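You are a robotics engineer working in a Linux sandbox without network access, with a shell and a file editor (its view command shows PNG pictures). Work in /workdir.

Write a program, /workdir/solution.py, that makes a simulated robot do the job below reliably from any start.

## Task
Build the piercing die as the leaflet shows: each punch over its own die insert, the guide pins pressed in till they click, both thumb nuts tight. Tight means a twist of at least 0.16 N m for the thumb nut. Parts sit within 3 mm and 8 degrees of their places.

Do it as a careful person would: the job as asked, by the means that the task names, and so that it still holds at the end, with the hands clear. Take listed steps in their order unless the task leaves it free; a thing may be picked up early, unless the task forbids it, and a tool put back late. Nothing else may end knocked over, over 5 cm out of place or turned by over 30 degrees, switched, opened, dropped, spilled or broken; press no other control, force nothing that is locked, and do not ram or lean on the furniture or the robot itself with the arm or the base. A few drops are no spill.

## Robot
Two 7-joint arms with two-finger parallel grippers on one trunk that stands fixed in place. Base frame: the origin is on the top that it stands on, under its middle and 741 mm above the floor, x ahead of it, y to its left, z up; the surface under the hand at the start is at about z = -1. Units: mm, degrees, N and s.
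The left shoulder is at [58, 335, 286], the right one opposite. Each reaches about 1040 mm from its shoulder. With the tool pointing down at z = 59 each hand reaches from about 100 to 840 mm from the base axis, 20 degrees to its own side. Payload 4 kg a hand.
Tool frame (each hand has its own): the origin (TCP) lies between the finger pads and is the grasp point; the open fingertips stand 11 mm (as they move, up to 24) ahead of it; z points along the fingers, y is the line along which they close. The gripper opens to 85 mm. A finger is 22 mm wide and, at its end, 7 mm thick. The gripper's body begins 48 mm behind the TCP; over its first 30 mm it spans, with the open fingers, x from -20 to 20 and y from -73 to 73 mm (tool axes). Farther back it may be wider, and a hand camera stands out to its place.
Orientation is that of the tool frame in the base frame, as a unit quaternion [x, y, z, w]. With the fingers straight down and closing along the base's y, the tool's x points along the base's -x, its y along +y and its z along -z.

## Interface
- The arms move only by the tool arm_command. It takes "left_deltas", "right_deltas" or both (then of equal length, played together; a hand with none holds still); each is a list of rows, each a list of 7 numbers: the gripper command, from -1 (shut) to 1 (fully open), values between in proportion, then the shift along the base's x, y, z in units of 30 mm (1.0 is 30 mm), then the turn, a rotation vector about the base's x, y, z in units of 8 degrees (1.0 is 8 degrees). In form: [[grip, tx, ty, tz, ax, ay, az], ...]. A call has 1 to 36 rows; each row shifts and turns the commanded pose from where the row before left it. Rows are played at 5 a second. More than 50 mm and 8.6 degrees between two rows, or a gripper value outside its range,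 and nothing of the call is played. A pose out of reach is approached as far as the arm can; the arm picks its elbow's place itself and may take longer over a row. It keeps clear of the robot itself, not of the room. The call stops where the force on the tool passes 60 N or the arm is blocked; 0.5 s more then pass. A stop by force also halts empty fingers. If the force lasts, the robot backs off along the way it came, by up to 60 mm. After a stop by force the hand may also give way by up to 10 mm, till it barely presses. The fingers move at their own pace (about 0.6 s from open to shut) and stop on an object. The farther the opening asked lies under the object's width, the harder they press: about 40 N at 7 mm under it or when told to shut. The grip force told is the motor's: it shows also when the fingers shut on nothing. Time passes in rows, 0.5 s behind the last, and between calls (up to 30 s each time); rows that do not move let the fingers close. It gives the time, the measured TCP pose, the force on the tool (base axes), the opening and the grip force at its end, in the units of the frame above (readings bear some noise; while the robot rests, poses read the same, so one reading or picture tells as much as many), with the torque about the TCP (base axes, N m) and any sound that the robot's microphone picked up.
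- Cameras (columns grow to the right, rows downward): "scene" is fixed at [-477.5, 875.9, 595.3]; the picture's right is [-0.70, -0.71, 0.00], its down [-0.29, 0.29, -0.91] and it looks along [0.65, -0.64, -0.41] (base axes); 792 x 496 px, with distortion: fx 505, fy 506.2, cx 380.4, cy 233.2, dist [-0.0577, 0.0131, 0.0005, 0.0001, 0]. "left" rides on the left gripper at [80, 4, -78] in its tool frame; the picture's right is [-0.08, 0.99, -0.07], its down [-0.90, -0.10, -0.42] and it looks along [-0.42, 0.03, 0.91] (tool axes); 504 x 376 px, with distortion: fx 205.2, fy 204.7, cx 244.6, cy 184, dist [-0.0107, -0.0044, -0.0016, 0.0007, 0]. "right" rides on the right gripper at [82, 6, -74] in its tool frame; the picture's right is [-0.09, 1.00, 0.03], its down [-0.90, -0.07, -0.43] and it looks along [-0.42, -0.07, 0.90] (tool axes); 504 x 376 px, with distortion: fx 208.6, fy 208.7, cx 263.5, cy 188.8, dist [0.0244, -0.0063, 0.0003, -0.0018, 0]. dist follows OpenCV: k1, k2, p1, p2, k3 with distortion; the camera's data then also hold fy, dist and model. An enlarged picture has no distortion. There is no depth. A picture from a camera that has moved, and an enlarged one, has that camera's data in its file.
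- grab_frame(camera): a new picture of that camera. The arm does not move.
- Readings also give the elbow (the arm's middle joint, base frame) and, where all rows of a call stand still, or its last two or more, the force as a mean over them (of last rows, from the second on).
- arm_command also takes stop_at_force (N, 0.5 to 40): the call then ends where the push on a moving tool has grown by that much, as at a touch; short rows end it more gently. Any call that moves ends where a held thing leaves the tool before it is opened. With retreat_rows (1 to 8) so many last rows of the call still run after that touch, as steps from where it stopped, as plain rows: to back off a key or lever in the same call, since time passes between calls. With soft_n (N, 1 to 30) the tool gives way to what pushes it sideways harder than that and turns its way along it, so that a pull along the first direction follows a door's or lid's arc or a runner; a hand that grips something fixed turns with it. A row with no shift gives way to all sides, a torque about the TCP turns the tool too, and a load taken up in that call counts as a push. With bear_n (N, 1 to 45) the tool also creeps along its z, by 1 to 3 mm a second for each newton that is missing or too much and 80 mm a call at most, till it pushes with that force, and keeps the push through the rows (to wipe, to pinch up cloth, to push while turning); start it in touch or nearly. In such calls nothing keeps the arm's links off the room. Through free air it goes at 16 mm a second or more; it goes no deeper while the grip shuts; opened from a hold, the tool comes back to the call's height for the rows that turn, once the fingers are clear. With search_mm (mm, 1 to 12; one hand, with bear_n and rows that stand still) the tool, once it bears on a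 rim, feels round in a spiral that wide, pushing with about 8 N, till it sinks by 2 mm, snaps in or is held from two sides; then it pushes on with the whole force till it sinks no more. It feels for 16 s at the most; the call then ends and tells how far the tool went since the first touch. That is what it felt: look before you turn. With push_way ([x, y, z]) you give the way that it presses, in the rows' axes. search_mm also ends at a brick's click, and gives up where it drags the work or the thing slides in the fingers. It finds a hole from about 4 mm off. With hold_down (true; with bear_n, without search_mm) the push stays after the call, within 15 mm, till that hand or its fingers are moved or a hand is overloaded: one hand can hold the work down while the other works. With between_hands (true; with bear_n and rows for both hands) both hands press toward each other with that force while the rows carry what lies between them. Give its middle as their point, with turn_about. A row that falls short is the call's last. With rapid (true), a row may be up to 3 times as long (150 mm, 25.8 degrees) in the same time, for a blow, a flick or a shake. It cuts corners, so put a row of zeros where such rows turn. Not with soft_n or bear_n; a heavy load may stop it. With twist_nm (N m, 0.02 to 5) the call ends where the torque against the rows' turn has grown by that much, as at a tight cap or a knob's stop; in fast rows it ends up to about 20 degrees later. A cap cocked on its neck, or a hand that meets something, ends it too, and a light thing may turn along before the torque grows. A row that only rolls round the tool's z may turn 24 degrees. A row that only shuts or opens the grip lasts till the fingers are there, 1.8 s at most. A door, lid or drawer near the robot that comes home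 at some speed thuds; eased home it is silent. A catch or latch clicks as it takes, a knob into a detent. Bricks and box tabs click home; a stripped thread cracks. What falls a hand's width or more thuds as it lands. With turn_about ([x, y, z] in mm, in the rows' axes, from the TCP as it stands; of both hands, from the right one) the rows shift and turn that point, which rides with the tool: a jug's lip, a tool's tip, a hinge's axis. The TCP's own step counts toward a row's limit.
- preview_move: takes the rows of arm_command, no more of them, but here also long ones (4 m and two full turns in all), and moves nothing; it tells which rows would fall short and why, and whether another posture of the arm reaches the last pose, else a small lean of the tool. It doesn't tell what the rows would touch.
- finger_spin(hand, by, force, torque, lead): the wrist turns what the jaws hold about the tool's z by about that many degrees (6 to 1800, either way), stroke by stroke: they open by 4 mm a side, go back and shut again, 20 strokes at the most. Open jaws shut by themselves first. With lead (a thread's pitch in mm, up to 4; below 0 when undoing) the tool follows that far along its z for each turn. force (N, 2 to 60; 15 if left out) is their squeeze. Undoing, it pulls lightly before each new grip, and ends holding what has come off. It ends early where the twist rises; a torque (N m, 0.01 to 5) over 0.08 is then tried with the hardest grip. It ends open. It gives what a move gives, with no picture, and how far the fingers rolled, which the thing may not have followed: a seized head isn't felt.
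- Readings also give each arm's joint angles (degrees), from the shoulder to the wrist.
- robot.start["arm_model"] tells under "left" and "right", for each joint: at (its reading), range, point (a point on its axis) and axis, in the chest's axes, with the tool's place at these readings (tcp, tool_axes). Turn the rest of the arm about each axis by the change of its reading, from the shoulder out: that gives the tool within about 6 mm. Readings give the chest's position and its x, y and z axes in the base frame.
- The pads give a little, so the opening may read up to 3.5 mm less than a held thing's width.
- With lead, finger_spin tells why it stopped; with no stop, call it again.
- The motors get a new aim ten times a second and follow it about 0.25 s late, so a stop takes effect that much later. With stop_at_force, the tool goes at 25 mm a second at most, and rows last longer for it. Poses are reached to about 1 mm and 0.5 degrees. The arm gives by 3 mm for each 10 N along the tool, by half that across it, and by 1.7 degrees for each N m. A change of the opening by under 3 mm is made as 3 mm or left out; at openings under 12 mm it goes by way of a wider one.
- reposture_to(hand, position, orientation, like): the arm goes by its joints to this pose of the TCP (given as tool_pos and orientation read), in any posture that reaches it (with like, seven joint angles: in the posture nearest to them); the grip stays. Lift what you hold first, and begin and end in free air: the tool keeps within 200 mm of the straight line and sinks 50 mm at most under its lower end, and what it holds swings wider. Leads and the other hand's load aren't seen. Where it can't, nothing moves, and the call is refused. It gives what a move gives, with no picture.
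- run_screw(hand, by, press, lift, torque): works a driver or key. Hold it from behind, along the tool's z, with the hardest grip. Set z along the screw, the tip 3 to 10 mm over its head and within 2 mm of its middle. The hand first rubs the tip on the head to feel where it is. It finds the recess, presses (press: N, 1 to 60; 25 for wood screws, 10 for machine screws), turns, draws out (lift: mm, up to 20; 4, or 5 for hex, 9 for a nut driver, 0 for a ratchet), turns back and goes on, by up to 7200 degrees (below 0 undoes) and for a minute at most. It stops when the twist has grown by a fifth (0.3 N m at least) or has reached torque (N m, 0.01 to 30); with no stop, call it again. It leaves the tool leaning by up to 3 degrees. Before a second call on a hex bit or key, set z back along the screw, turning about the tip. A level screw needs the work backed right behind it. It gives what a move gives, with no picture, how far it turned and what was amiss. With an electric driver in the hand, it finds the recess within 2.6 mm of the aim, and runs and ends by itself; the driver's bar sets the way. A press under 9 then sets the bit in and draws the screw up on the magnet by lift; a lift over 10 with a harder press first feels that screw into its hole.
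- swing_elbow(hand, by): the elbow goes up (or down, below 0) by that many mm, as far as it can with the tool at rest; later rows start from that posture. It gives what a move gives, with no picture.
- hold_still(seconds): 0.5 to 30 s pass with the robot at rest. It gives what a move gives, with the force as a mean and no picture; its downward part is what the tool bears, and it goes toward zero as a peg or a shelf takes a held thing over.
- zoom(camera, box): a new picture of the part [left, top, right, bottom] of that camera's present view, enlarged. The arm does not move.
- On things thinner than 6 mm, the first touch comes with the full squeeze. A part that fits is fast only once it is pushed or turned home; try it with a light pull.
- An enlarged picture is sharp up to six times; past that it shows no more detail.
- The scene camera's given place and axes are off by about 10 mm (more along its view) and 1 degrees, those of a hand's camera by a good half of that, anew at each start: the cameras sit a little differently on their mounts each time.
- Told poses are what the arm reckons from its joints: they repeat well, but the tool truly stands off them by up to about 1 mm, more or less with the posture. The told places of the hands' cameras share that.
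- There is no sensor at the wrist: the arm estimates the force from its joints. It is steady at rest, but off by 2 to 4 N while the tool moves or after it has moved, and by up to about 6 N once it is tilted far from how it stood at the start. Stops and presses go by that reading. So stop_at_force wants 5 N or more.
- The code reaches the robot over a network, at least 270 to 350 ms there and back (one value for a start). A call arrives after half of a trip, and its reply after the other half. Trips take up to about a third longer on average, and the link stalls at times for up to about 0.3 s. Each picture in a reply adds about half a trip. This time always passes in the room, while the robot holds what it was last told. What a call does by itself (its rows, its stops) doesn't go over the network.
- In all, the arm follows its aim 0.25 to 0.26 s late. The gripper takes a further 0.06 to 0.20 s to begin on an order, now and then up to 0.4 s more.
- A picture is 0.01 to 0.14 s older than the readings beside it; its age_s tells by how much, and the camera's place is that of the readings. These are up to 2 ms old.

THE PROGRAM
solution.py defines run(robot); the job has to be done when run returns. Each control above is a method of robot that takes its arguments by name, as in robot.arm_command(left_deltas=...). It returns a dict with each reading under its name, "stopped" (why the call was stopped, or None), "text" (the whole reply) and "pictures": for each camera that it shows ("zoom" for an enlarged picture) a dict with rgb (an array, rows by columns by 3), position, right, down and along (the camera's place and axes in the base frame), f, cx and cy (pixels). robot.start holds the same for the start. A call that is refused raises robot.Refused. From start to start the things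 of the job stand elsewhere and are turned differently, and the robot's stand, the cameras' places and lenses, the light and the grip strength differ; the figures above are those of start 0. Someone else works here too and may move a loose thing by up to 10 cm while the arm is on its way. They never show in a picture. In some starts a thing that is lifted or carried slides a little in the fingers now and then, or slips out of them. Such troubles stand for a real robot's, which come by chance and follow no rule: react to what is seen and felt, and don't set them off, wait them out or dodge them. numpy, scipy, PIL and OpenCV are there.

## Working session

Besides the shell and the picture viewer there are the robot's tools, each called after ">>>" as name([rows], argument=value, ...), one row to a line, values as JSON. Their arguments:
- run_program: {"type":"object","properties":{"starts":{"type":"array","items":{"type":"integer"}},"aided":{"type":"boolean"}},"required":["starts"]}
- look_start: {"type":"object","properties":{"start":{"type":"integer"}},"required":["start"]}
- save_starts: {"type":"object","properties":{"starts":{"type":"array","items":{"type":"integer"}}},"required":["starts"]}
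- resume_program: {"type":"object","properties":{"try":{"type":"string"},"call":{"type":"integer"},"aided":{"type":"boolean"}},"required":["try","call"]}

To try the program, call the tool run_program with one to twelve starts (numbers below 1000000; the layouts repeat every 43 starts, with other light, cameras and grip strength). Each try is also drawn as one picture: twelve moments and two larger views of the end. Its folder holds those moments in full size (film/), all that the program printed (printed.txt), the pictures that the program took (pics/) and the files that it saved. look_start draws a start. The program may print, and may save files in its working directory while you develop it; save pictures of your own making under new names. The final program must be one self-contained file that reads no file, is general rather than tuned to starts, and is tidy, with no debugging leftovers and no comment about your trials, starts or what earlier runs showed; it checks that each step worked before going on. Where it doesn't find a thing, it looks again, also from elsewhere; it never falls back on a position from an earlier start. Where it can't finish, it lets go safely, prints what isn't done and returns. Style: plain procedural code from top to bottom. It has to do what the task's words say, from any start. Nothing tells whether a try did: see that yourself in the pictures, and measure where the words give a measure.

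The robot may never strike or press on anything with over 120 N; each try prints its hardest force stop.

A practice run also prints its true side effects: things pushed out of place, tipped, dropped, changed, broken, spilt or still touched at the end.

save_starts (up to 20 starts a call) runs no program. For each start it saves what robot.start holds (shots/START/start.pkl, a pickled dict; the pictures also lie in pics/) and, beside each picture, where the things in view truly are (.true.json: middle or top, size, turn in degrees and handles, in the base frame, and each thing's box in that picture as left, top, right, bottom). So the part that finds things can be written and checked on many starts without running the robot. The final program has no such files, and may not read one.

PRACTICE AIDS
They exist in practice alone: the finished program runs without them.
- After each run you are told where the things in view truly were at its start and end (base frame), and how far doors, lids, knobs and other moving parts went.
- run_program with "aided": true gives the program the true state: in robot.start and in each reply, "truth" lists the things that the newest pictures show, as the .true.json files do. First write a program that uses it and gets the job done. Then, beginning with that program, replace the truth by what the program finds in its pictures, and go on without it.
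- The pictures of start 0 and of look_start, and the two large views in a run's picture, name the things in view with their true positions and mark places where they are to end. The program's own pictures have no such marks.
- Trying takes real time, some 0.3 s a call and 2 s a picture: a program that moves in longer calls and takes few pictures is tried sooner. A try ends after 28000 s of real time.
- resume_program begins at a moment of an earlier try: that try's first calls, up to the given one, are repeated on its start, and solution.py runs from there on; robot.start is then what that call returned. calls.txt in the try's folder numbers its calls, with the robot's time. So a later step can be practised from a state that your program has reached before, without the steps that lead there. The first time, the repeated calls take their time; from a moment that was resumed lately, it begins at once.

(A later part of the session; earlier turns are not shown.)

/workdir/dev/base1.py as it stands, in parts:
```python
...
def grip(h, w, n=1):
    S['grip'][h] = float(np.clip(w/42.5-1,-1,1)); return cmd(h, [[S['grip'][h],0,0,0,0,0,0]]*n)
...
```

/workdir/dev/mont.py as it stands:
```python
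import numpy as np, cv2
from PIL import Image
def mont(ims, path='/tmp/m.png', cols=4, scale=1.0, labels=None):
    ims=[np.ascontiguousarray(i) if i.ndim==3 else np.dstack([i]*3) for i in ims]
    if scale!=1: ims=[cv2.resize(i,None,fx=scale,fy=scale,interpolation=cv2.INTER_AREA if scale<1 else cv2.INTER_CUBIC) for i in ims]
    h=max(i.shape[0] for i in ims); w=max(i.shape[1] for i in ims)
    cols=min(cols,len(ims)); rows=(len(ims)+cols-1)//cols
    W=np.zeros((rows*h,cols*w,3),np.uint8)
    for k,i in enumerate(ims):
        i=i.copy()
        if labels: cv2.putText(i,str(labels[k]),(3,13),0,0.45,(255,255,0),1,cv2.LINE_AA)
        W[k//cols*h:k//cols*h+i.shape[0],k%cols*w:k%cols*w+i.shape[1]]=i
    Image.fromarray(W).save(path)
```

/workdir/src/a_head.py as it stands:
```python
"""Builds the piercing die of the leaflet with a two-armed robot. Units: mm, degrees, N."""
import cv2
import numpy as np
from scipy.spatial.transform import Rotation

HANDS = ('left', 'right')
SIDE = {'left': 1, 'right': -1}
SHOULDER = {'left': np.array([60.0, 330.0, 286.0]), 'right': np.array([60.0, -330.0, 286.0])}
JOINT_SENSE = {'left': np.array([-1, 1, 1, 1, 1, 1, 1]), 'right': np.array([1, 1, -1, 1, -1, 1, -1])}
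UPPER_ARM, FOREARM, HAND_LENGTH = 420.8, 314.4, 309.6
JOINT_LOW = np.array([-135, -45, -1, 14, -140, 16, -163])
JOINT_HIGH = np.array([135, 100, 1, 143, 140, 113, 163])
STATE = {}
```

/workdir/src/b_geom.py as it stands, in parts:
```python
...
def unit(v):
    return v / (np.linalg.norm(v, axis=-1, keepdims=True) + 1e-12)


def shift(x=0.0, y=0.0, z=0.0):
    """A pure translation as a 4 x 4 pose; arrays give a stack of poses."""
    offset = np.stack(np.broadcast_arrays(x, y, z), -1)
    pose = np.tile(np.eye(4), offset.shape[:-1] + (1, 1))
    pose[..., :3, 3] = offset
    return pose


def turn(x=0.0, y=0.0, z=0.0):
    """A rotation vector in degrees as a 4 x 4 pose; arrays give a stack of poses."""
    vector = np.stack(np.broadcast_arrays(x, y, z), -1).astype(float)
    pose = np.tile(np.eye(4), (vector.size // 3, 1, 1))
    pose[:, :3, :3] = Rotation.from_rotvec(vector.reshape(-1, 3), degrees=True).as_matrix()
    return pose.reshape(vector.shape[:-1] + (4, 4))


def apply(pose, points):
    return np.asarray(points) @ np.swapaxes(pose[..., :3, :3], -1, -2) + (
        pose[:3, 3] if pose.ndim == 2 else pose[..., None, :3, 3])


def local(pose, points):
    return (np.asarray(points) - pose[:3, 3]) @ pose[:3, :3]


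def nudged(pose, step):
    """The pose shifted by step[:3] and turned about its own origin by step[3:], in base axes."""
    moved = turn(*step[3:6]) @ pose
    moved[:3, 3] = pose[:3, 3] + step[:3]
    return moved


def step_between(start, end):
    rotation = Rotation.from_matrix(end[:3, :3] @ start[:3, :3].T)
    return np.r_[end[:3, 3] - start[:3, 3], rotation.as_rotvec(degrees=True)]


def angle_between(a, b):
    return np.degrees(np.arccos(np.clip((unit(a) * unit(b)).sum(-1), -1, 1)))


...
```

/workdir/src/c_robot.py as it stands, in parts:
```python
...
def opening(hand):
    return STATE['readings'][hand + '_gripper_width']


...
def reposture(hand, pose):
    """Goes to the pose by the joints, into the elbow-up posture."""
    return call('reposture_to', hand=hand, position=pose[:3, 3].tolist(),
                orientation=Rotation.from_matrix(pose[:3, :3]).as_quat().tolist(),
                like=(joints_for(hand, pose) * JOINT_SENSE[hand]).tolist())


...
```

```bash
cd /workdir/src && cat > b_shapes.py <<'E'


# ---------------------------------------------------------------- shapes

def rod(radius, z0, z1, x=0.0, y=0.0, bevel=0.0):
    return (x, y, z0, z1, radius, 0.0, bevel)


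def bar(half_x, half_y, z0, z1, x=0.0, y=0.0):
    return (x, y, z0, z1, half_x, half_y, 0.0)


def shape(colour, solids, holes=(), fold=0, flips=True):
    """The first solid is the one to grip. fold is the symmetry about z (0: round); flips: both ends are alike."""
    extent = max(np.hypot(np.hypot(abs(x) + a, abs(y) + b), max(-z0, z1)) for x, y, z0, z1, a, b, _ in solids)
    return dict(colour=colour, solids=list(solids), holes=list(holes), fold=fold, flips=flips, extent=extent,
                foot=min(solid[2] for solid in solids), top=max(solid[3] for solid in solids))


def ring(colour, radius, bore, height, bevel=0.0):
    return shape(colour, [rod(radius, -height / 2, height / 2, bevel=bevel)],
                 [rod(bore, -height / 2, height / 2, bevel=-bevel)])


def pierced_plate(colour, height):
    ends = (-height / 2, height / 2)
    holes = [rod(7.3, *ends, x) for x in (-78, 40, 78)] + [rod(4.3, *ends, -39), bar(5.35, 5.35, *ends)]
    return shape(colour, [bar(95, 19, *ends)], holes, fold=1)


SHAPES = {
    'shoe': shape('grey', [bar(110, 60, -22, 0)] + [rod(7, 0, 76, x) for x in (-78, 78)]
                  + [rod(3.8, 76, 88, x) for x in (-78, 78)],
                  [rod(11.45, -12, 0, -39), bar(12.5, 12.5, -12, 0), rod(15.45, -12, 0, 40),
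                   rod(4.4, -12, 0, -39, -42), rod(4.4, -12, 0, 39, -42)], fold=1),
    'parts board': shape('wood', [bar(165, 120, -12, 0), bar(75, 18, 0, 30, -69.5, -70), bar(50, 18, 0, 12, 85.5, -70)],
                         [rod(4.7, 0, 30, -124.5, -70), bar(5.8, 5.8, 0, 30, -69.5, -70), rod(7.7, 0, 30, -14.5, -70),
                          rod(4.9, 0, 12, 60.5, -70), rod(4.9, 0, 12, 110.5, -70)], fold=1),
    'plate board': shape('wood', [bar(165, 120, -12, 0)] + [bar(105, 4, 0, 8, 20, y) for y in (-60, 60)], fold=1),
    'leaflet': shape('white', [bar(148.5, 210, -3, 0, 148.5)], fold=1),
    'small insert': ring('white', 11, 4.1, 22),
    'square insert': shape('white', [bar(12, 12, -11, 11)], [bar(5.1, 5.1, -11, 11)], fold=4),
    'large insert': ring('white', 15, 7.1, 22),
    'guide pin': shape('brass', [rod(7, -3, 13), rod(4, -13, -3)], flips=False),
    'spacer': ring('white', 12, 7.3, 16),
    'stripper plate': pierced_plate('blue', 8),
    'spring': ring('red', 13.5, 7.5, 25),
    'holder plate': pierced_plate('white', 10),
    'small punch': shape('black', [rod(8, 14.5, 26.5), rod(4, -26.5, 14.5)], flips=False),
    'square punch': shape('black', [bar(9, 9, 14.5, 26.5), bar(5, 5, -26.5, 14.5)], fold=4, flips=False),
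    'large punch': shape('black', [rod(11, 14.5, 26.5), rod(7, -26.5, 14.5)], flips=False),
    'collar': ring('brass', 11.4, 7.3, 12.3),
    'backing plate': shape('orange', [bar(95, 19, -4, 4)], [rod(7.5, -4, 4, x) for x in (-78, 78)], fold=2),
    'thumb nut': shape('black', [rod(14.6, -3, 7), rod(9, -7, -3)], [rod(3.9, -7, 7)], flips=False),
}


def crossing(prism, origin, ways):
    """Distances at which rays enter and leave a prism; a miss enters after it leaves."""
    x, y, z0, z1, a, b, _ = prism
    ways = np.where(np.abs(ways) < 1e-9, 1e-9, ways)
    origin = origin - (x, y, (z0 + z1) / 2)
    middle, half = -origin / ways, np.array([a, b, (z1 - z0) / 2]) / np.abs(ways)
    if b:
        return (middle - half).max(-1), (middle + half).min(-1)
    flat = np.hypot(ways[..., 0], ways[..., 1])
    nearest = -(origin[..., 0] * ways[..., 0] + origin[..., 1] * ways[..., 1]) / flat ** 2
    room = a * a - ((origin[..., 0] * ways[..., 1] - origin[..., 1] * ways[..., 0]) / flat) ** 2
    chord = np.sign(room) * np.sqrt(np.abs(room)) / flat
    return (np.maximum(nearest - chord, (middle - half)[..., 2]), np.minimum(nearest + chord, (middle + half)[..., 2]))


def first_hit(body, origin, ways):
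    """Distance along each ray (base frame) to the body, infinite for a miss."""
    form = SHAPES[body['kind']]
    origin, ways = local(body['pose'], origin), ways @ body['pose'][:3, :3]
    holes = [crossing(hole, origin, ways) for hole in form['holes']]
    best = np.inf
    for solid in form['solids']:
        enter, leave = crossing(solid, origin, ways)
        for hole_enter, hole_leave in holes:
            enter = np.where((hole_enter <= enter + 1e-3) & (hole_leave > enter), hole_leave, enter)
        best = np.where((leave > enter + 0.05) & (enter > 0), np.minimum(best, enter), best)
    return best


@lru_cache(None)
def fixed_edges(kind, spacing):
    """Points and directions along the rims and corners of a shape, and the axis points of its rods."""
    points, ways, axes = [], [], [np.zeros((0, 4))]
    for prism in SHAPES[kind]['solids'] + SHAPES[kind]['holes']:
        x, y, z0, z1, a, b, bevel = prism
        levels = z0 + (z1 - z0) * fractions(z1 - z0, spacing)
        if b:
            corners = np.array([(a, b, 0), (-a, b, 0), (-a, -b, 0), (a, -b, 0)]) + (x, y, 0)
            for corner, side in zip(corners, np.roll(corners, -1, 0) - corners):
                rims = [corner + t * side + (0, 0, z) for t in fractions(np.linalg.norm(side), spacing) for z in (z0, z1)]
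                points += rims + [corner + (0, 0, z) for z in levels]
                ways += [unit(side)] * len(rims) + [UP] * len(levels)
            continue
        angles = 2 * np.pi * fractions(2 * np.pi * a, min(spacing, a))
        for radius, z in {(a - bevel, z0), (a, z0 + abs(bevel)), (a, z1 - abs(bevel)), (a - bevel, z1)}:
            points += [(x + radius * np.cos(t), y + radius * np.sin(t), z) for t in angles]
            ways += [(-np.sin(t), np.cos(t), 0) for t in angles]
        if prism in SHAPES[kind]['solids']:
            axes.append([(x, y, z, a) for z in levels])
    return np.array(points), np.array(ways), np.vstack(axes)


def fractions(length, spacing):
    count = max(1, round(length / spacing))
    return (np.arange(count) + 0.5) / count


def outline(body, eye, spacing, others=()):
    """Points and directions (base frame) of those edges of a body that can be seen from the eye."""
    points, ways, axes = fixed_edges(body['kind'], spacing)
    toward = local(body['pose'], eye)[:2] - axes[:, :2]
    angle = np.arctan2(toward[:, 1], toward[:, 0]) + np.array([[-1], [1]]) * np.arccos(
        np.minimum(1, axes[:, 3] / (np.linalg.norm(toward, axis=1) + 1e-9)))
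    flanks = (axes[:, :3] + axes[:, 3:] * np.stack([np.cos(angle), np.sin(angle), 0 * angle], -1)).reshape(-1, 3)
    points = apply(body['pose'], np.vstack([points, flanks]))
    ways = np.vstack([ways, np.tile(UP, (len(flanks), 1))]) @ body['pose'][:3, :3].T
    distance = np.linalg.norm(points - eye, axis=1)
    rays = (points - eye) / distance[:, None]
    seen = first_hit(body, eye, rays) > distance - 0.1
    for other in others:
        seen &= first_hit(other, eye, rays) > distance - 3
    return points[seen], ways[seen]


@lru_cache(None)
def skin(kind):
    """Points all over the outside of a shape."""
    points = []
    for x, y, z0, z1, a, b, _ in SHAPES[kind]['solids']:
        if b:
            points += list(box_points((x - a, y - b, z0), (x + a, y + b, z1), 7))
        else:
            points += [(x + a * np.cos(t), y + a * np.sin(t), z) for t in np.radians(np.arange(0, 360, 15))
                       for z in np.linspace(z0, z1, 4)]
    return np.array(points)


def box_points(low, high, spacing):
    """A lattice on the faces of a box."""
    ticks = [np.linspace(a, b, int(abs(b - a) / spacing) + 2) for a, b in zip(low, high)]
    points = np.stack(np.meshgrid(*ticks), -1).reshape(-1, 3)
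    return points[(np.isclose(points, low) | np.isclose(points, high)).any(1)]


def fingertip(width):
    """How far the fingertips stand ahead of the TCP at an opening."""
    return np.sqrt(57.15 ** 2 - (width / 2 - 5.3) ** 2) - 32.6


def finger_boxes(width):
    """Opposite corners, in the tool frame, of the boxes that make up both fingers."""
    y, z = width / 2, fingertip(width)
    boxes = np.array([[(-11.2, y, z - 40), (11.2, y + 7, z)],
                      [(-7.5, y + 7, z - 42), (7.5, y + 14.5, z - 8)],
                      [(-13.5, y, z - 60), (13.5, y + 26, z - 38)],
                      [(-19.5, y, -50), (19.5, y + 15, z - 39)],
                      [(-19.5, 0, -90), (19.5, 63 + width / 8.5, -48)]])
    return np.vstack([boxes, boxes * (1, -1, 1)])
E
cat > d_vision.py <<'E'


# ---------------------------------------------------------------- seeing

def camera_pose(picture):
    u, _, v = np.linalg.svd(np.c_[picture['right'], picture['down'], picture['along']])
    pose = shift(*picture['position'])
    pose[:3, :3] = u @ v
    return pose


def project(view, points):
    seen = local(view['pose'], points)
    return seen[..., :2] / np.maximum(seen[..., 2:], 1.0) * view['f'] + view['centre']


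def sample(view, points):
    """Colour and validity (RGBA) of the picture at a two-dimensional array of points."""
    return cv2.remap(view['image'], project(view, points).astype(np.float32), None, cv2.INTER_LINEAR)


def brightness(pixels):
    return np.log(pixels[..., :3].astype(np.float32) + 15)


def blank_out(view, points):
    hull = cv2.convexHull(np.round(project(view, points)).astype(np.int32))
    view['image'][..., 3] = cv2.fillConvexPoly(view['image'][..., 3].copy(), hull, 0)


def make_view(hand, picture, width):
    """An enlarged picture with its corrected camera; the fingers are marked as not valid."""
    camera = STATE['cameras'][hand]
    tool = camera_pose(picture) @ np.linalg.inv(camera['told'])
    image = cv2.cvtColor(cv2.GaussianBlur(picture['rgb'], (0, 0), 0.7), cv2.COLOR_RGB2RGBA)
    view = dict(hand=hand, tool=tool, pose=tool @ camera['mount'], f=picture['f'] * camera['scale'],
                centre=np.array([picture['cx'], picture['cy']]) - 0.5, image=image)
    for low, high in finger_boxes(width):
        blank_out(view, apply(tool, box_points(low, high, 1000)))
    return view


def stitch(tiles):
    """Joins pictures taken from one place into one that looks straight down."""
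    eye = tiles[0]['pose'][:3, 3]
    view = dict(tiles[0], pose=shift(*eye) @ turn(x=180), f=1.25 * (eye[2] - STATE['table']))
    warps = [np.diag([view['f'], view['f'], 1]) @ view['pose'][:3, :3].T @ tile['pose'][:3, :3]
             @ np.c_[np.eye(3, 2), np.r_[-tile['centre'], tile['f']]] for tile in tiles]
    frame = np.array([[(0, 0), (504, 0), (0, 376), (504, 376)]], float)
    corners = np.clip(np.hstack([cv2.perspectiveTransform(frame, warp) for warp in warps])[0], -400, 400)
    view['centre'] = -corners.min(0)
    size = tuple(np.ptp(corners, axis=0).astype(int).tolist())
    total, weights = 0, 1e-3
    for tile, warp in zip(tiles, warps):
        warp = np.c_[np.eye(3, 2), np.r_[view['centre'], 1]] @ warp
        inside = cv2.distanceTransform(np.pad(tile['image'][2:-2, 2:-2, 3], 2), cv2.DIST_L2, 3)
        weight = cv2.warpPerspective(inside, warp, size)[..., None]
        total = total + weight * cv2.warpPerspective(tile['image'], warp, size)
        weights = weights + weight
    view['image'] = np.round(total / weights).astype(np.uint8)
    view['image'][..., 3:] = 255 * (weights > 3)
    return view


def find_edges(view, points, ways, reach):
    """Looks across each edge for a step in the picture.

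    Gives the direction looked along, the step's offset in mm, how sure it is (0 to 1), and which points are in view.
    """
    rays = points - view['pose'][:3, 3]
    across = unit(np.cross(rays, ways))
    along = unit(np.cross(across, rays))
    pixel = np.maximum(rays @ view['pose'][:3, 2], 1) / view['f']
    reach = np.maximum(reach, 1.5 * pixel)
    pitch = np.maximum(pixel * 0.6, reach / 14)
    ticks = np.arange(-int((reach / pitch).max()) - 3, int((reach / pitch).max()) + 4)
    line = points[:, None] + (ticks * pitch[:, None])[..., None] * across[:, None]
    pixels = np.stack([sample(view, line + (k * pixel[:, None] * along)[:, None]) for k in (-1.5, 0, 1.5)])
    shades = brightness(pixels)
    slope = np.linalg.norm((shades[:, :, 2:] - shades[:, :, :-2]).mean(0), axis=2)
    skew = np.linalg.norm(shades[2] - shades[0], axis=2)[:, 2:-2] * (pitch / pixel / 1.5)[:, None]
    valid = pixels[..., 3].min(0) == 255
    before, at, after = slope[:, :-2], slope[:, 1:-1], slope[:, 2:]
    offsets = (ticks[2:-2] + np.clip((before - after) / np.minimum(2 * (before + after) - 4 * at, -1e-9), -1, 1))
    offsets *= pitch[:, None]
    floor = 3 * np.median(slope) + 0.01
    sure = (at >= before) & (at > after) & (skew < 0.6 * at + 0.01) & valid[:, :-4] & valid[:, 4:]
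    sure = sure * at ** 2 / (at ** 2 + min(floor, 0.04) ** 2)
    rows = np.arange(len(points))
    best = (sure * at ** 0.2 * np.exp(-(offsets / reach[:, None]) ** 2)).argmax(1)
    return across, offsets[rows, best], sure[rows, best], valid[:, len(ticks) // 2], pixel


def edge_equations(view, points, ways, reach, pivot):
    """Weighted rows and offsets that tie a small motion about the pivot to the steps found in a picture."""
    across, offset, sure, valid, pixel = find_edges(view, points, ways, reach)
    spread = np.maximum(0.3 * reach, 0.5 * pixel)
    weight = sure * valid / np.sqrt(1 + (offset / spread) ** 4) / np.maximum(spread, 0.1)
    rows = np.c_[across, np.radians(np.cross(points - pivot, across))]
    hits = sure * np.exp(-(offset / np.maximum(0.7, 0.9 * pixel)) ** 2)
    return rows * weight[:, None], offset * weight, hits[valid]


def fit(body, views, reaches, others=(), slack=(30, 30, 30, 60, 60, 60)):
    """Moves a body, within about slack (mm, degrees), until its edges lie on those in the pictures.

    The result tells which share of the edges was found (match) and how much edge was in view (length).
    """
    fitted = dict(body, match=0.0, length=0.0)
    spacing = float(np.clip(SHAPES[body['kind']]['extent'] / 30, 1.5, 5))
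    stiffness = np.diag(1 / np.array(slack, float) ** 2)
    for reach in reaches:
        seen = [(view, *outline(fitted, view['pose'][:3, 3], spacing, others)) for view in views]
        seen = [(view, points, ways, sample(view, points[None])[0, :, 3] > 0) for view, points, ways in seen if len(points)]
        found = [edge_equations(view, points[shown], ways[shown], reach, fitted['pose'][:3, 3])
                 for view, points, ways, shown in seen if shown.any()]
        if not found:
            return dict(body, match=0.0, length=0.0)
        rows, offsets, hits = map(np.concatenate, zip(*found))
        pull = stiffness @ step_between(fitted['pose'], body['pose'])
        step = np.linalg.solve(rows.T @ rows + stiffness, rows.T @ offsets + pull)
        fitted.update(pose=nudged(fitted['pose'], step), match=hits.sum() / (len(hits) + 1), length=len(hits) * spacing)
    return fitted


def edge_maps(view, centre, half, pitch):
    """How well each of eight edge directions is borne out, as seen on the level plane through centre."""
    ticks = np.arange(-half, half + 1) * pitch
    pixels = sample(view, centre + np.stack([*np.meshgrid(ticks, ticks, indexing='ij'), np.zeros((len(ticks),) * 2)], -1))
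    shades = cv2.GaussianBlur(brightness(pixels), (0, 0), 0.6)
    dy, dx = cv2.Sobel(shades, -1, 1, 0), cv2.Sobel(shades, -1, 0, 1)
    valid = cv2.erode(pixels[..., 3], np.ones((5, 5), np.uint8)) == 255
    cos2, sin2 = (dx * dx - dy * dy).sum(2) * valid, (2 * dx * dy).sum(2) * valid
    power = np.hypot(cos2, sin2) + 1e-9
    sure = power / (power + 0.15 ** 2) * np.sqrt(power / cv2.dilate(power, np.ones((3, 3), np.uint8)))
    maps = []
    for angle in np.radians(np.arange(0, 360, 45)):
        agree = np.maximum(0, (cos2 * np.cos(angle) + sin2 * np.sin(angle)) / power) ** 3 * sure
        maps.append((cv2.blur(cv2.dilate(agree, np.ones((3, 3), np.uint8)), (3, 3)) - 0.35) * valid)
    return np.array(maps, np.float32)


def search(guesses, views, reach, step, lifts=(0,), others=()):
    """Slides each guess over a level grid, reach (x, y) to either side, and gives each at its best place, best first."""
    centre = np.mean([guess['pose'][:3, 3] for guess in guesses], 0)
    pitch = step / 2
    half = int((max(reach) + 1.6 * max(SHAPES[guess['kind']]['extent'] for guess in guesses)) / pitch) + 12
    xs, ys = (np.arange(-(r // step), r // step + 1) * step for r in reach)
    scores = np.zeros((len(guesses), len(lifts), len(xs), len(ys)), np.float32)
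    for view in views:
        eye, maps = view['pose'][:3, 3], edge_maps(view, centre, half, pitch).ravel()
        for guess, score in zip(guesses, scores):
            points, ways = outline(guess, eye, 2.5 * step, others)
            rays = points - eye
            across = np.cross(rays, ways)
            layer = np.round(np.arctan2(across[:, 1], across[:, 0]) * 8 / np.pi).astype(np.int32) % 8
            for k, lift in enumerate(lifts):
                grow = (eye[2] - centre[2]) / np.maximum(-rays[:, 2:] - lift, 1)
                i, j = (np.clip(np.round((eye[n] - centre[n] + (rays[:, n:n + 1] + ticks) * grow) / pitch) + half,
                                0, 2 * half).astype(np.int32) for n, ticks in enumerate((xs, ys)))
                score[k] += maps.take(((layer[:, None] * (2 * half + 1) + i) * (2 * half + 1))[:, :, None] + j[:, None]).sum(0)
    found = []
    for guess, score in zip(guesses, scores):
        k, i, j = np.unravel_index(score.argmax(), score.shape)
        found.append(dict(guess, pose=shift(xs[i], ys[j], lifts[k]) @ guess['pose'], score=score.max()))
    return sorted(found, key=lambda body: -body['score'])
E
sed -i 's/^import cv2/from functools import lru_cache\n\nimport cv2/; s/^STATE = {}/UP = np.array([0.0, 0.0, 1.0])\nSTATE = {}/' a_head.py
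cat > /workdir/dev/lib.py <<'E'
import glob,pickle,time,sys,os
for _f in sorted(glob.glob('/workdir/src/*.py')): exec(compile(open(_f).read(),_f,'exec'))
from mont import mont
np.set_printoptions(precision=2,suppress=True,linewidth=170)
cv2.setNumThreads(1)
S5=[0, 1, 2, 3, 7, 9, 11, 12, 14, 15, 18, 19]
CAL=pickle.load(open('/workdir/dev/cal3.pkl','rb'))
def st_tool(s,h):
    T=shift(*s[h+'_tool_pos']); T[:3,:3]=Rotation.from_quat(s[h+'_orientation']).as_matrix(); return T
def load5(s,cal=True):
    L=pickle.load(open(f'/workdir/runs/005_start{s}/log.pkl','rb')); STATE['cameras']={}
    for h in HANDS:
        e=[e for e in L if e['tag']==h+' grip 8'][0]
        told=np.linalg.inv(st_tool(e['state'],h))@camera_pose(e['pic']); c=CAL[s,h][0][6:]*cal
        STATE['cameras'][h]=dict(told=told,mount=told@shift(*c[:3])@turn(*-c[3:6]),scale=1+c[6]/100)
    STATE['table']=CAL[s,'left'][1][2]-22
    return L
def ev(e): return make_view(e['hand'],e['pic'],e['state'][e['hand']+'_gripper_width'])
def survey5(s):
    L=load5(s)
    return [stitch([ev(e) for e in L if e['tag']==f'{h} survey {k}']) for h in HANDS for k in range(6)]
def drawn(view,bodies,col=(0,255,0),sp=3,others=()):
    im=(view['image'][...,:3]*(0.5+0.5*(view['image'][...,3:]>0))).astype(np.uint8)
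    for b in bodies:
        for p in project(view,outline(b,view['pose'][:3,3],sp,[o for o in others if o is not b])[0]):
            if np.all(np.abs(p)<5000): cv2.circle(im,tuple(np.int32(p*16)),8,col,-1,cv2.LINE_AA,4)
    return im
def crop(view,im,X,r=40,sc=3):
    u=project(view,X); return cv2.resize(cv2.getRectSubPix(im,(2*r,2*r),(float(u[0]),float(u[1]))),None,fx=sc,fy=sc,interpolation=cv2.INTER_CUBIC)
def yaw_of(T): return np.degrees(np.arctan2(T[1,0],T[0,0]))
E
cat > /workdir/dev/t1.py <<'E'
from lib import *
ims=[]; OUT={}
for s in S5:
    t=time.time(); V=survey5(s); z=STATE['table']; B=[]; print(s,'stitch',round(time.time()-t,1),z)
    tr=[t for t in CAL[s,'truth'] if t['name']=='die shoe'][0]
    for kind,c,reach,yaws,lean in (('shoe',(300,0,z+22),(140,350),range(0,360,5),0),('parts board',(380,330,z+12),(140,130),range(-24,25,3),0),('plate board',(380,-370,z+12),(140,130),range(-24,25,3),0),('leaflet',(520,0,z),(90,150),np.arange(-20,21,2.5),-63)):
        t=time.time(); c=np.array(c,float); c[1]+=B[0]['pose'][1,3] if B else 0
        vs=[v for v in V if abs(v['pose'][1,3]-c[1])<(400 if kind in('shoe','leaflet') else 250)]
        G=search([dict(kind=kind,pose=shift(*c)@turn(z=y)@turn(y=lean)) for y in yaws],vs,reach,6); t1=time.time()
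        b=fit(G[0],vs,(8,6,4,3,2,1.5),slack=(30,30,5,1,1 if kind!='leaflet' else 5,20)); B.append(b)
        print('  ',kind,[round(g['score']) for g in G[:4]],b['pose'][:3,3],round(yaw_of(b['pose']),1),round(angle_between(b['pose'][:3,2],UP),1),round(b['match'],2),round(b['length']),round(t1-t,1),round(time.time()-t1,1),(tr['centre'],tr['yaw']) if kind=='shoe' else '')
    OUT[s]=B
    if s in(0,3): ims+=[drawn(v,B) for v in (V[2],V[5],V[8])]
mont(ims,cols=3); pickle.dump(OUT,open('fix5.pkl','wb'))
E
cd /workdir/dev; python t1.py
```

```text
0 stitch 1.1 -1.0
   shoe [207, 177, 157, 140] [286.25 268.64  22.1 ] -136.0 0.2 0.51 7222 1.5 0.1 ([287.0, 269.0, 54.0], -136.0)
   parts board [118, 114, 89, 76] [310.09 566.82  11.  ] 4.3 0.4 0.57 4185 0.1 0.0 
   plate board [123, 118, 86, 77] [ 373.5  -137.77   10.67] 1.4 0.2 0.4 7145 0.2 0.1 
   leaflet [77, 76, 57, 47] [485.01 236.74   5.05] 6.7 61.8 0.39 2520 0.6 0.0 
1 stitch 1.0 -6.0
   shoe [239, 214, 197, 185] [276.94 -93.77  17.84] 98.2 0.4 0.46 8354 1.6 0.1 ([276.0, -94.0, 49.0], 98.0)
   parts board [246, 229, 175, 164] [350.42 289.75   5.78] 4.5 0.9 0.54 8455 0.2 0.1 
   plate board [127, 111, 91, 77] [ 432.19 -443.74    6.02] 4.1 0.1 0.41 7125 0.1 0.1 
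   leaflet [48, 44, 38, 35] [525.02 -36.72   8.33] 3.7 56.9 0.56 1310 0.4 0.0 
2 stitch 1.0 -6.0
   shoe [265, 227, 213, 191] [355.67 162.46  17.15] -90.6 0.4 0.35 9664 1.7 0.1 ([356.0, 162.0, 49.0], -91.0)
   parts board [266, 233, 175, 167] [386.25 538.6    5.66] -1.2 0.3 0.42 8705 0.2 0.1 
   plate board [163, 137, 133, 109] [ 365.55 -146.56    6.7 ] -3.2 0.2 0.39 7960 0.1 0.1 
   leaflet [55, 52, 41, 40] [531.71 198.17  -7.42] 0.4 60.2 0.45 1585 0.4 0.0 
3 stitch 1.1 -7.0
   shoe [259, 209, 173, 172] [269.12 -54.94  15.92] 169.8 0.3 0.62 8193 1.5 0.1 ([269.0, -54.0, 48.0], 170.0)
   parts board [266, 264, 193, 170] [320.4  322.56   4.65] 4.4 0.3 0.57 8905 0.2 0.1 
   plate board [122, 108, 78, 55] [ 384.03 -384.73    4.95] -8.6 0.3 0.47 7485 0.1 0.1 
   leaflet [49, 49, 40, 33] [491.52 -22.65  -0.7 ] 3.6 59.9 0.74 1575 0.4 0.0 
7 stitch 1.3 -4.0
   shoe [264, 225, 225, 192] [272.12 142.46  18.23] -153.0 0.0 0.74 8774 1.7 0.1 ([271.0, 142.0, 51.0], -153.0)
   parts board [208, 163, 160, 123] [314.66 591.25   8.39] 12.2 0.3 0.76 7510 0.2 0.1 
   plate board [126, 107, 106, 82] [393.22 -99.13   7.62] 7.0 0.4 0.54 8090 0.2 0.1 
   leaflet [46, 44, 38, 37] [501.07 255.78  -3.98] 6.5 63.0 0.45 1900 0.4 0.0 
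9 stitch 1.0 -9.0
   shoe [307, 262, 230, 218] [377.99  57.95  14.06] 0.1 0.5 0.5 8884 1.5 0.1 ([377.0, 58.0, 46.0], 0.0)
   parts board [180, 140, 134, 95] [401.94 337.68   3.51] -10.0 0.4 0.59 6640 0.2 0.1 
   plate board [130, 116, 109, 86] [ 317.23 -371.39    2.59] -2.5 0.5 0.36 8145 0.1 0.1 
   leaflet [52, 45, 34, 31] [519.86 -31.33  -2.47] -4.4 61.5 0.49 1605 0.4 0.0 
11 stitch 1.0 -5.0
   shoe [271, 232, 210, 195] [310.42 -80.67  18.67] -85.0 0.2 0.58 9406 1.4 0.1 ([310.0, -82.0, 50.0], -85.0)
   parts board [271, 214, 190, 149] [380.7  254.27   6.74] 0.4 0.4 0.7 7975 0.2 0.1 
   plate board [132, 124, 74, 74] [ 381.6  -440.29    6.15] 16.8 0.3 0.53 8780 0.1 0.1 
   leaflet [56, 50, 42, 36] [531.56 -83.17   2.32] -0.4 59.9 0.73 1595 0.4 0.0 
12 stitch 1.1 -8.0
   shoe [278, 256, 236, 221] [ 299.13 -168.93   13.86] -157.0 0.1 0.66 9075 1.6 0.1 ([299.0, -169.0, 47.0], -157.0)
   parts board [250, 225, 203, 133] [395.6  230.34   4.03] -6.5 0.4 0.68 8220 0.2 0.1 
   plate board [175, 149, 124, 92] [ 312.49 -448.24    3.08] -20.2 0.2 0.48 9470 0.1 0.1 
   leaflet [56, 49, 44, 32] [ 497.38 -130.05   -0.83] -8.4 59.6 0.69 1830 0.4 0.0 
14 stitch 1.0 -6.0
   shoe [285, 231, 190, 167] [372.55 -85.1   17.47] -165.0 0.2 0.73 9117 1.4 0.1 ([372.0, -85.0, 49.0], -165.0)
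   parts board [264, 219, 192, 134] [408.07 288.51   5.49] -6.1 0.3 0.76 8045 0.2 0.1 
   plate board [115, 104, 97, 71] [ 329.45 -415.99    5.5 ] -12.0 0.3 0.41 9055 0.1 0.1 
   leaflet [56, 54, 42, 39] [519.87 -64.98   1.95] -6.2 59.7 0.85 1660 0.4 0.0 
15 stitch 1.0 -5.0
   shoe [223, 182, 173, 142] [ 342.01 -197.17   17.52] -13.3 0.4 0.39 8714 1.4 0.1 ([340.0, -196.0, 50.0], -13.0)
   parts board [269, 220, 206, 153] [373.67 166.72   7.54] 3.5 0.3 0.48 8470 0.2 0.1 
   plate board [140, 114, 111, 68] [ 439.67 -529.73    6.44] 6.2 0.3 0.38 7660 0.1 0.1 
   leaflet [56, 55, 44, 43] [ 549.71 -163.18    1.13] 4.0 59.7 0.51 1840 0.5 0.0 
18 stitch 1.0 -3.0
   shoe [258, 220, 202, 198] [241.83  81.82  19.41] 160.4 0.7 0.46 8723 1.3 0.1 ([242.0, 82.0, 52.0], 160.0)
   parts board [238, 196, 188, 129] [311.79 410.64   9.04] 6.5 0.2 0.52 7855 0.1 0.1 
   plate board [125, 95, 84, 48] [ 398.99 -310.92    9.3 ] 11.8 0.1 0.41 8610 0.1 0.1 
   leaflet [61, 54, 45, 38] [501.64  88.75   0.05] 6.8 59.9 0.54 1895 0.3 0.0 
19 stitch 0.9 -4.0
   shoe [166, 148, 138, 131] [368.73 222.01  18.52] 146.1 0.4 0.5 7442 1.3 0.1 ([368.0, 222.0, 51.0], 146.0)
   parts board [284, 211, 207, 151] [367.71 533.58   8.14] 0.1 0.3 0.51 7955 0.2 0.1 
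   plate board [151, 141, 124, 110] [ 346.44 -172.41    7.52] -5.2 0.2 0.41 9565 0.1 0.1 
   leaflet [63, 61, 42, 42] [506.38 168.63  -7.02] -4.2 62.7 0.43 2165 0.5 0.0 
```

View /tmp/m.png

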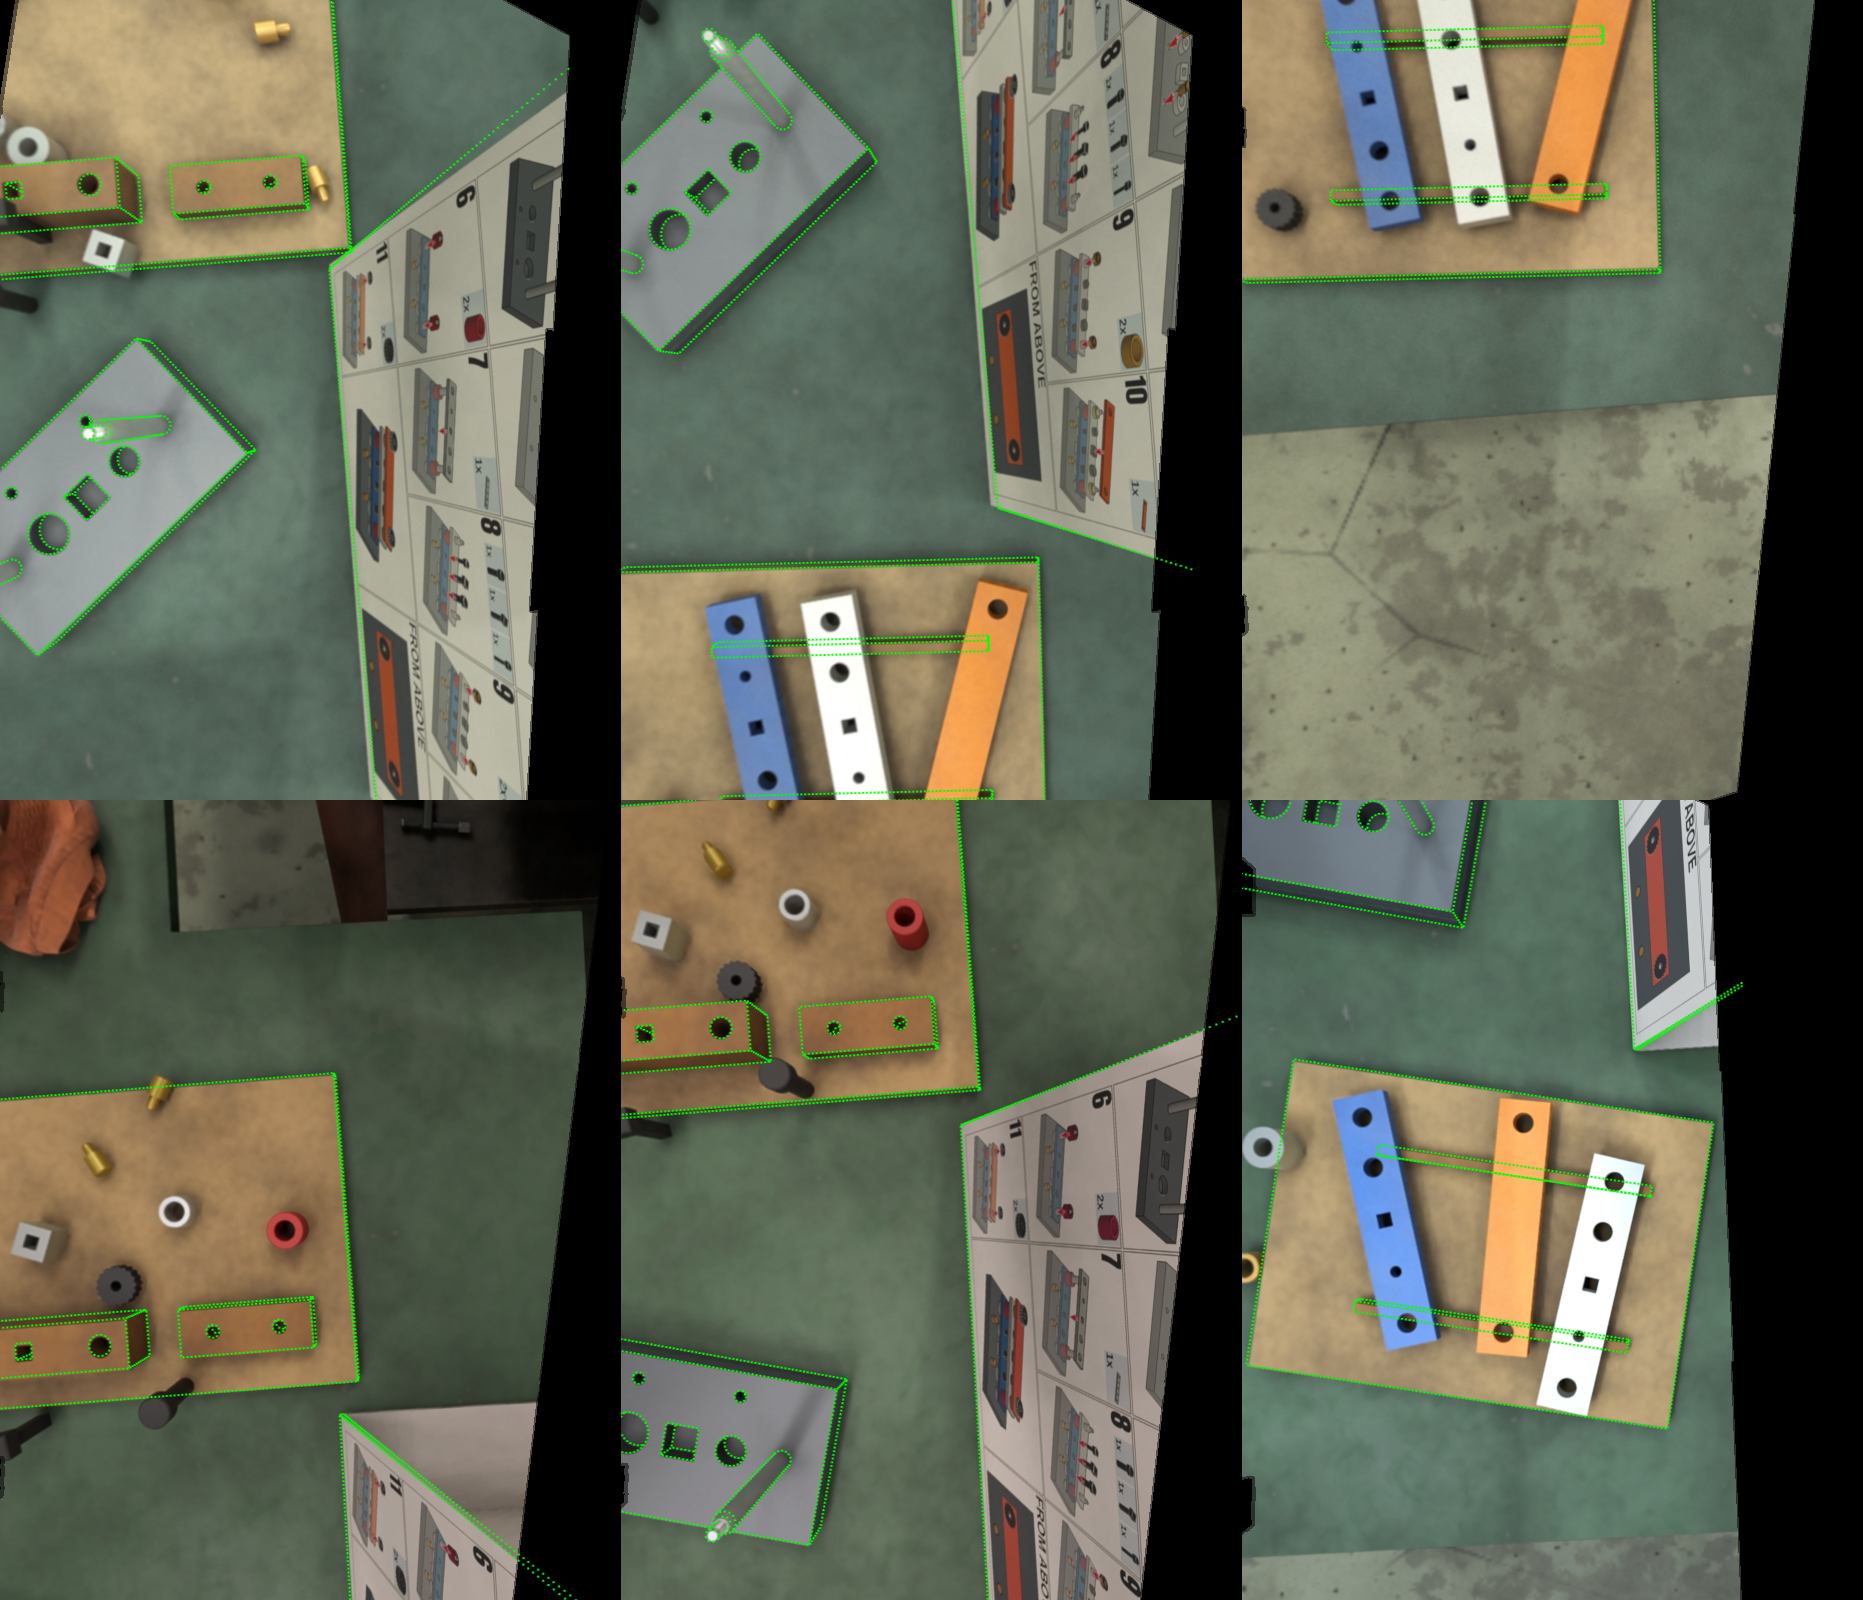

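```bash
cd /workdir/src && cat > e_calib.py <<'E'


# ---------------------------------------------------------------- calibrating the hand cameras

def pad_edges(width):
    """Points and directions (tool frame) of the edges of the light strips on the finger pads."""
    points, ways = [], []
    for side in (-1, 1):
        corners = (PAD_STRIP + (0, width / 2, fingertip(width))) * (1, side, 1)
        for corner, edge in zip(corners, np.roll(corners, -1, 0) - corners):
            points += [corner + t * edge for t in np.linspace(0.2, 0.8, 10)]
            ways += [unit(edge)] * 10
    return np.array(points), np.array(ways)


def adjust_camera(hand, views, shoes, pad_views, reaches):
    """Finds the camera's mount and focal length with which all views show the same shoe and the pads where they are.

    The unknowns are a motion of the camera (tool axes), a change of focal length, the shoe, and each view's own shoe,
    which may differ from the common one by the arm's small errors. Returns the shoe and the worst match.
    """
    camera, common = STATE['cameras'][hand], shoes[0]['pose']
    count = 13 + 6 * len(views)
    for reach in reaches:
        rows, offsets, matches = [np.eye(7, count) * 0.05], [np.zeros(7)], []
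        for k, view in enumerate(views + pad_views):
            eye, axes = view['pose'][:3, 3], view['tool'][:3, :3]
            if k < len(views):
                points, ways = outline(shoes[k], eye, 3)
            else:
                points, ways = pad_edges(view['width'])
                points, ways = apply(view['tool'], points), ways @ axes.T
            weighted, offset, hits = edge_equations(view, points, ways, reach, view['tool'][:3, 3])
            block = np.zeros((len(points), count))
            block[:, :6] = -weighted @ np.kron(np.eye(2), axes)
            block[:, 6] = -(weighted[:, :3] @ view['pose'][:3, 2]) * local(view['pose'], points)[:, 2] / 100
            if k < len(views):
                own = np.radians(np.cross(points - shoes[k]['pose'][:3, 3], weighted[:, :3]))
                block[:, 13 + 6 * k:19 + 6 * k] = np.c_[weighted[:, :3], own]
                rows.append((np.eye(6, count, 13 + 6 * k) - np.eye(6, count, 7)) / ARM_ERROR[:, None])
                offsets.append(step_between(shoes[k]['pose'], common) / ARM_ERROR)
            rows.append(block * (0.5 if k < len(views) else 0.15))
            offsets.append(offset * (0.5 if k < len(views) else 0.15))
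            matches.append(hits.sum() / (len(hits) + 1))
        step = np.linalg.lstsq(np.vstack(rows), np.concatenate(offsets), rcond=None)[0]
        camera['mount'] = shift(*step[:3]) @ turn(*step[3:6]) @ camera['mount']
        camera['scale'] *= 1 + step[6] / 100
        common = nudged(common, step[7:13])
        for view in views + pad_views:
            view.update(pose=view['tool'] @ camera['mount'], f=view['f'] * (1 + step[6] / 100))
        for shoe, own in zip(shoes, step[13:].reshape(-1, 6)):
            shoe['pose'] = nudged(shoe['pose'], own)
    return common, min(matches)
E
python - <<'E'
import re
p='/workdir/src/a_head.py'; s=open(p).read()
s=s.replace("UP = np","ARM_ERROR = np.array([0.3, 0.3, 0.3, 0.06, 0.06, 0.06])\nPAD_STRIP = np.array([(11.2, 1.55, -38.6), (11.2, 6.6, -38.6), (11.2, 6.6, -3.85), (11.2, 1.55, -3.85)])\nUP = np"); open(p,'w').write(s)
p='/workdir/src/d_vision.py'; s=open(p).read()
s=s.replace("def make_view(hand, picture, width):","def make_view(hand, picture, width, fingers=False):").replace("the fingers are marked as not valid.","the fingers count as not valid, unless they are wanted.").replace("view = dict(hand=hand, tool=tool, pose","view = dict(hand=hand, tool=tool, width=width, pose").replace("for low, high in finger_boxes(width):\n        blank","for low, high in () if fingers else finger_boxes(width):\n        blank"); open(p,'w').write(s)
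E
cat > /workdir/dev/t2.py <<'E'
from lib import *
from scipy.optimize import least_squares
FIX=pickle.load(open('fix5.pkl','rb')); C={}; PV=[]
for s in S5:
    L=load5(s)
    for h in HANDS:
        vs=[ev([e for e in L if e['tag']==f'{h} cal {k}'][0]) for k in range(3)]+[stitch([ev(e) for e in L if e['tag']==f'{h} survey {k}']) for k in (2,3,4,5)]
        sh=[fit(FIX[s][0],[v],(6,4,3,2,1.5,1)) for v in vs]
        k=[i for i in range(7) if sh[i]['length']>900 and sh[i]['match']>.5]; vs=[vs[i] for i in k]; sh=[sh[i] for i in k]
        m0=STATE['cameras'][h]['mount'].copy()
        T,m=adjust_camera(h,vs,sh,[],(1,1,1))
        c=STATE['cameras'][h]; dz=T[2,3]-STATE['table']-22; c['mount']=shift(z=dz)@c['mount']
        print(s,h,len(k),round(m,2),step_between(c['told'],c['mount']),round(c['scale'],4),round(dz,1),'tilt',T[:2,2]*57,np.array([step_between(T,b['pose']) for b in sh]).std(0))
        C[s,h]=dict(c)
        PV+=[(s,h,make_view(h,e['pic'],e['state'][h+'_gripper_width'],True)) for e in L if e['tag'].startswith(h+' grip')]
pickle.dump((C,PV),open('cal5.pkl','wb'))
E
cd /workdir/dev; python t2.py
```

```text
0 left 7 0.07 [ 4.63  3.93  0.54 -0.43  0.1   0.16] 0.999 -11.9 tilt [ 0.36 -0.27] [0.08 0.06 0.04 0.   0.01 0.01]
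0 right 3 0.59 [  4.31  -7.48 -13.06   0.59   0.37  -6.16] 1.0087 2.2 tilt [ 0.16 -0.09] [0.04 0.08 0.14 0.02 0.03 0.01]
1 left 5 0.0 [ 8.37 -9.55 -1.69  0.16 -0.02 -0.3 ] 0.9993 -11.7 tilt [-0.05  0.04] [0.14 0.07 0.16 0.01 0.   0.02]
1 right 7 0.08 [-6.25  4.54 11.95 -0.33  0.46  0.08] 0.9992 22.8 tilt [-0.12  0.04] [0.09 0.09 0.05 0.   0.   0.01]
2 left 7 0.08 [ 4.91 -1.42  5.14  0.28 -0.04  0.36] 1.0004 -1.0 tilt [0.16 0.09] [0.04 0.06 0.01 0.   0.   0.01]
2 right 5 0.13 [-4.52 -5.57 -1.51  0.32  0.04  0.22] 1.0057 -9.2 tilt [ 0.11 -0.03] [0.11 0.13 0.06 0.01 0.01 0.01]
3 left 5 0.0 [ 10.22  -0.26 -17.11   0.17   0.04   0.46] 1.0031 22.7 tilt [-0.18 -0.06] [0.06 0.11 0.09 0.01 0.01 0.01]
3 right 6 0.08 [-8.54  2.32 13.48 -0.54  0.34  0.57] 0.999 8.9 tilt [-0.09  0.16] [0.06 0.1  0.1  0.01 0.01 0.01]
7 left 7 0.0 [  1.17   3.73 -15.06   0.63  -0.47  -0.94] 0.9976 -6.9 tilt [-0.01 -0.2 ] [0.03 0.07 0.07 0.   0.01 0.  ]
7 right 4 0.36 [  1.08  -0.03 -11.2   -0.34   0.56  -0.14] 1.0028 23.5 tilt [-0.18  0.04] [0.05 0.11 0.03 0.01 0.   0.  ]
9 left 7 0.0 [-4.44  1.09  7.79  0.39 -0.02 -0.05] 0.9981 7.5 tilt [-0.11  0.06] [0.13 0.1  0.05 0.01 0.01 0.01]
9 right 5 0.09 [ 5.8  -0.94 -3.61  0.11  0.51 -0.43] 0.9995 4.8 tilt [-0.08  0.16] [0.12 0.05 0.05 0.01 0.   0.01]
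11 left 5 0.0 [-2.45 25.1   2.59  0.14  0.77 16.33] 1.0016 -0.6 tilt [ 0.15 -0.  ] [0.01 0.01 0.01 0.01 0.   0.  ]
11 right 7 0.07 [-5.77 -0.51  8.71 -0.14 -0.22 -0.06] 0.9994 18.4 tilt [ 0.04 -0.14] [0.08 0.07 0.06 0.01 0.   0.01]
12 left 5 0.0 [ 1.14 -1.61  8.52 -0.32 -0.12 -2.81] 1.0008 -18.7 tilt [ 0.33 -0.29] [0.1  0.06 0.05 0.01 0.   0.  ]
12 right 7 0.06 [-0.12  2.39 -7.01  0.11  0.01 -0.31] 1.0011 -0.4 tilt [-0.05 -0.09] [0.09 0.11 0.07 0.01 0.01 0.  ]
14 left 5 0.0 [ -7.45 -19.78  -0.24   0.25   0.7   -9.12] 1.0009 5.5 tilt [-0.18 -0.03] [0.03 0.04 0.07 0.01 0.   0.01]
14 right 7 0.07 [ 1.74 -0.15 -7.09 -0.39  0.29  0.05] 1.0019 2.6 tilt [-0.12  0.01] [0.08 0.07 0.11 0.01 0.01 0.01]
15 left 3 0.75 [-6.86 -0.21 -4.36  0.07  0.53  3.32] 1.0022 3.2 tilt [-0.08  0.03] [0.08 0.06 0.03 0.01 0.01 0.01]
15 right 6 0.07 [-7.39 -1.67  7.06 -0.57  0.24  0.29] 0.9994 2.9 tilt [-0.31  0.22] [0.13 0.19 0.07 0.01 0.02 0.02]
18 left 6 0.0 [ 2.3  -0.99  8.27 -0.16 -0.06  0.19] 1.001 5.3 tilt [-0.02  0.05] [0.07 0.02 0.07 0.01 0.01 0.01]
18 right 5 0.07 [-1.69  1.82  1.54 -0.3   0.05  0.29] 0.9992 2.4 tilt [-0.01  0.07] [0.07 0.04 0.09 0.01 0.01 0.01]
19 left 7 0.09 [ 2.01 -5.21 -6.66  0.23 -0.08 -0.28] 1.0012 -2.1 tilt [-0.13 -0.08] [0.12 0.08 0.09 0.01 0.01 0.01]
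19 right 3 0.77 [-0.65 -3.97 -2.45 -0.13 -0.03 -3.84] 1.0006 20.9 tilt [-0.04 -0.02] [0.07 0.14 0.09 0.01 0.01 0.  ]
```

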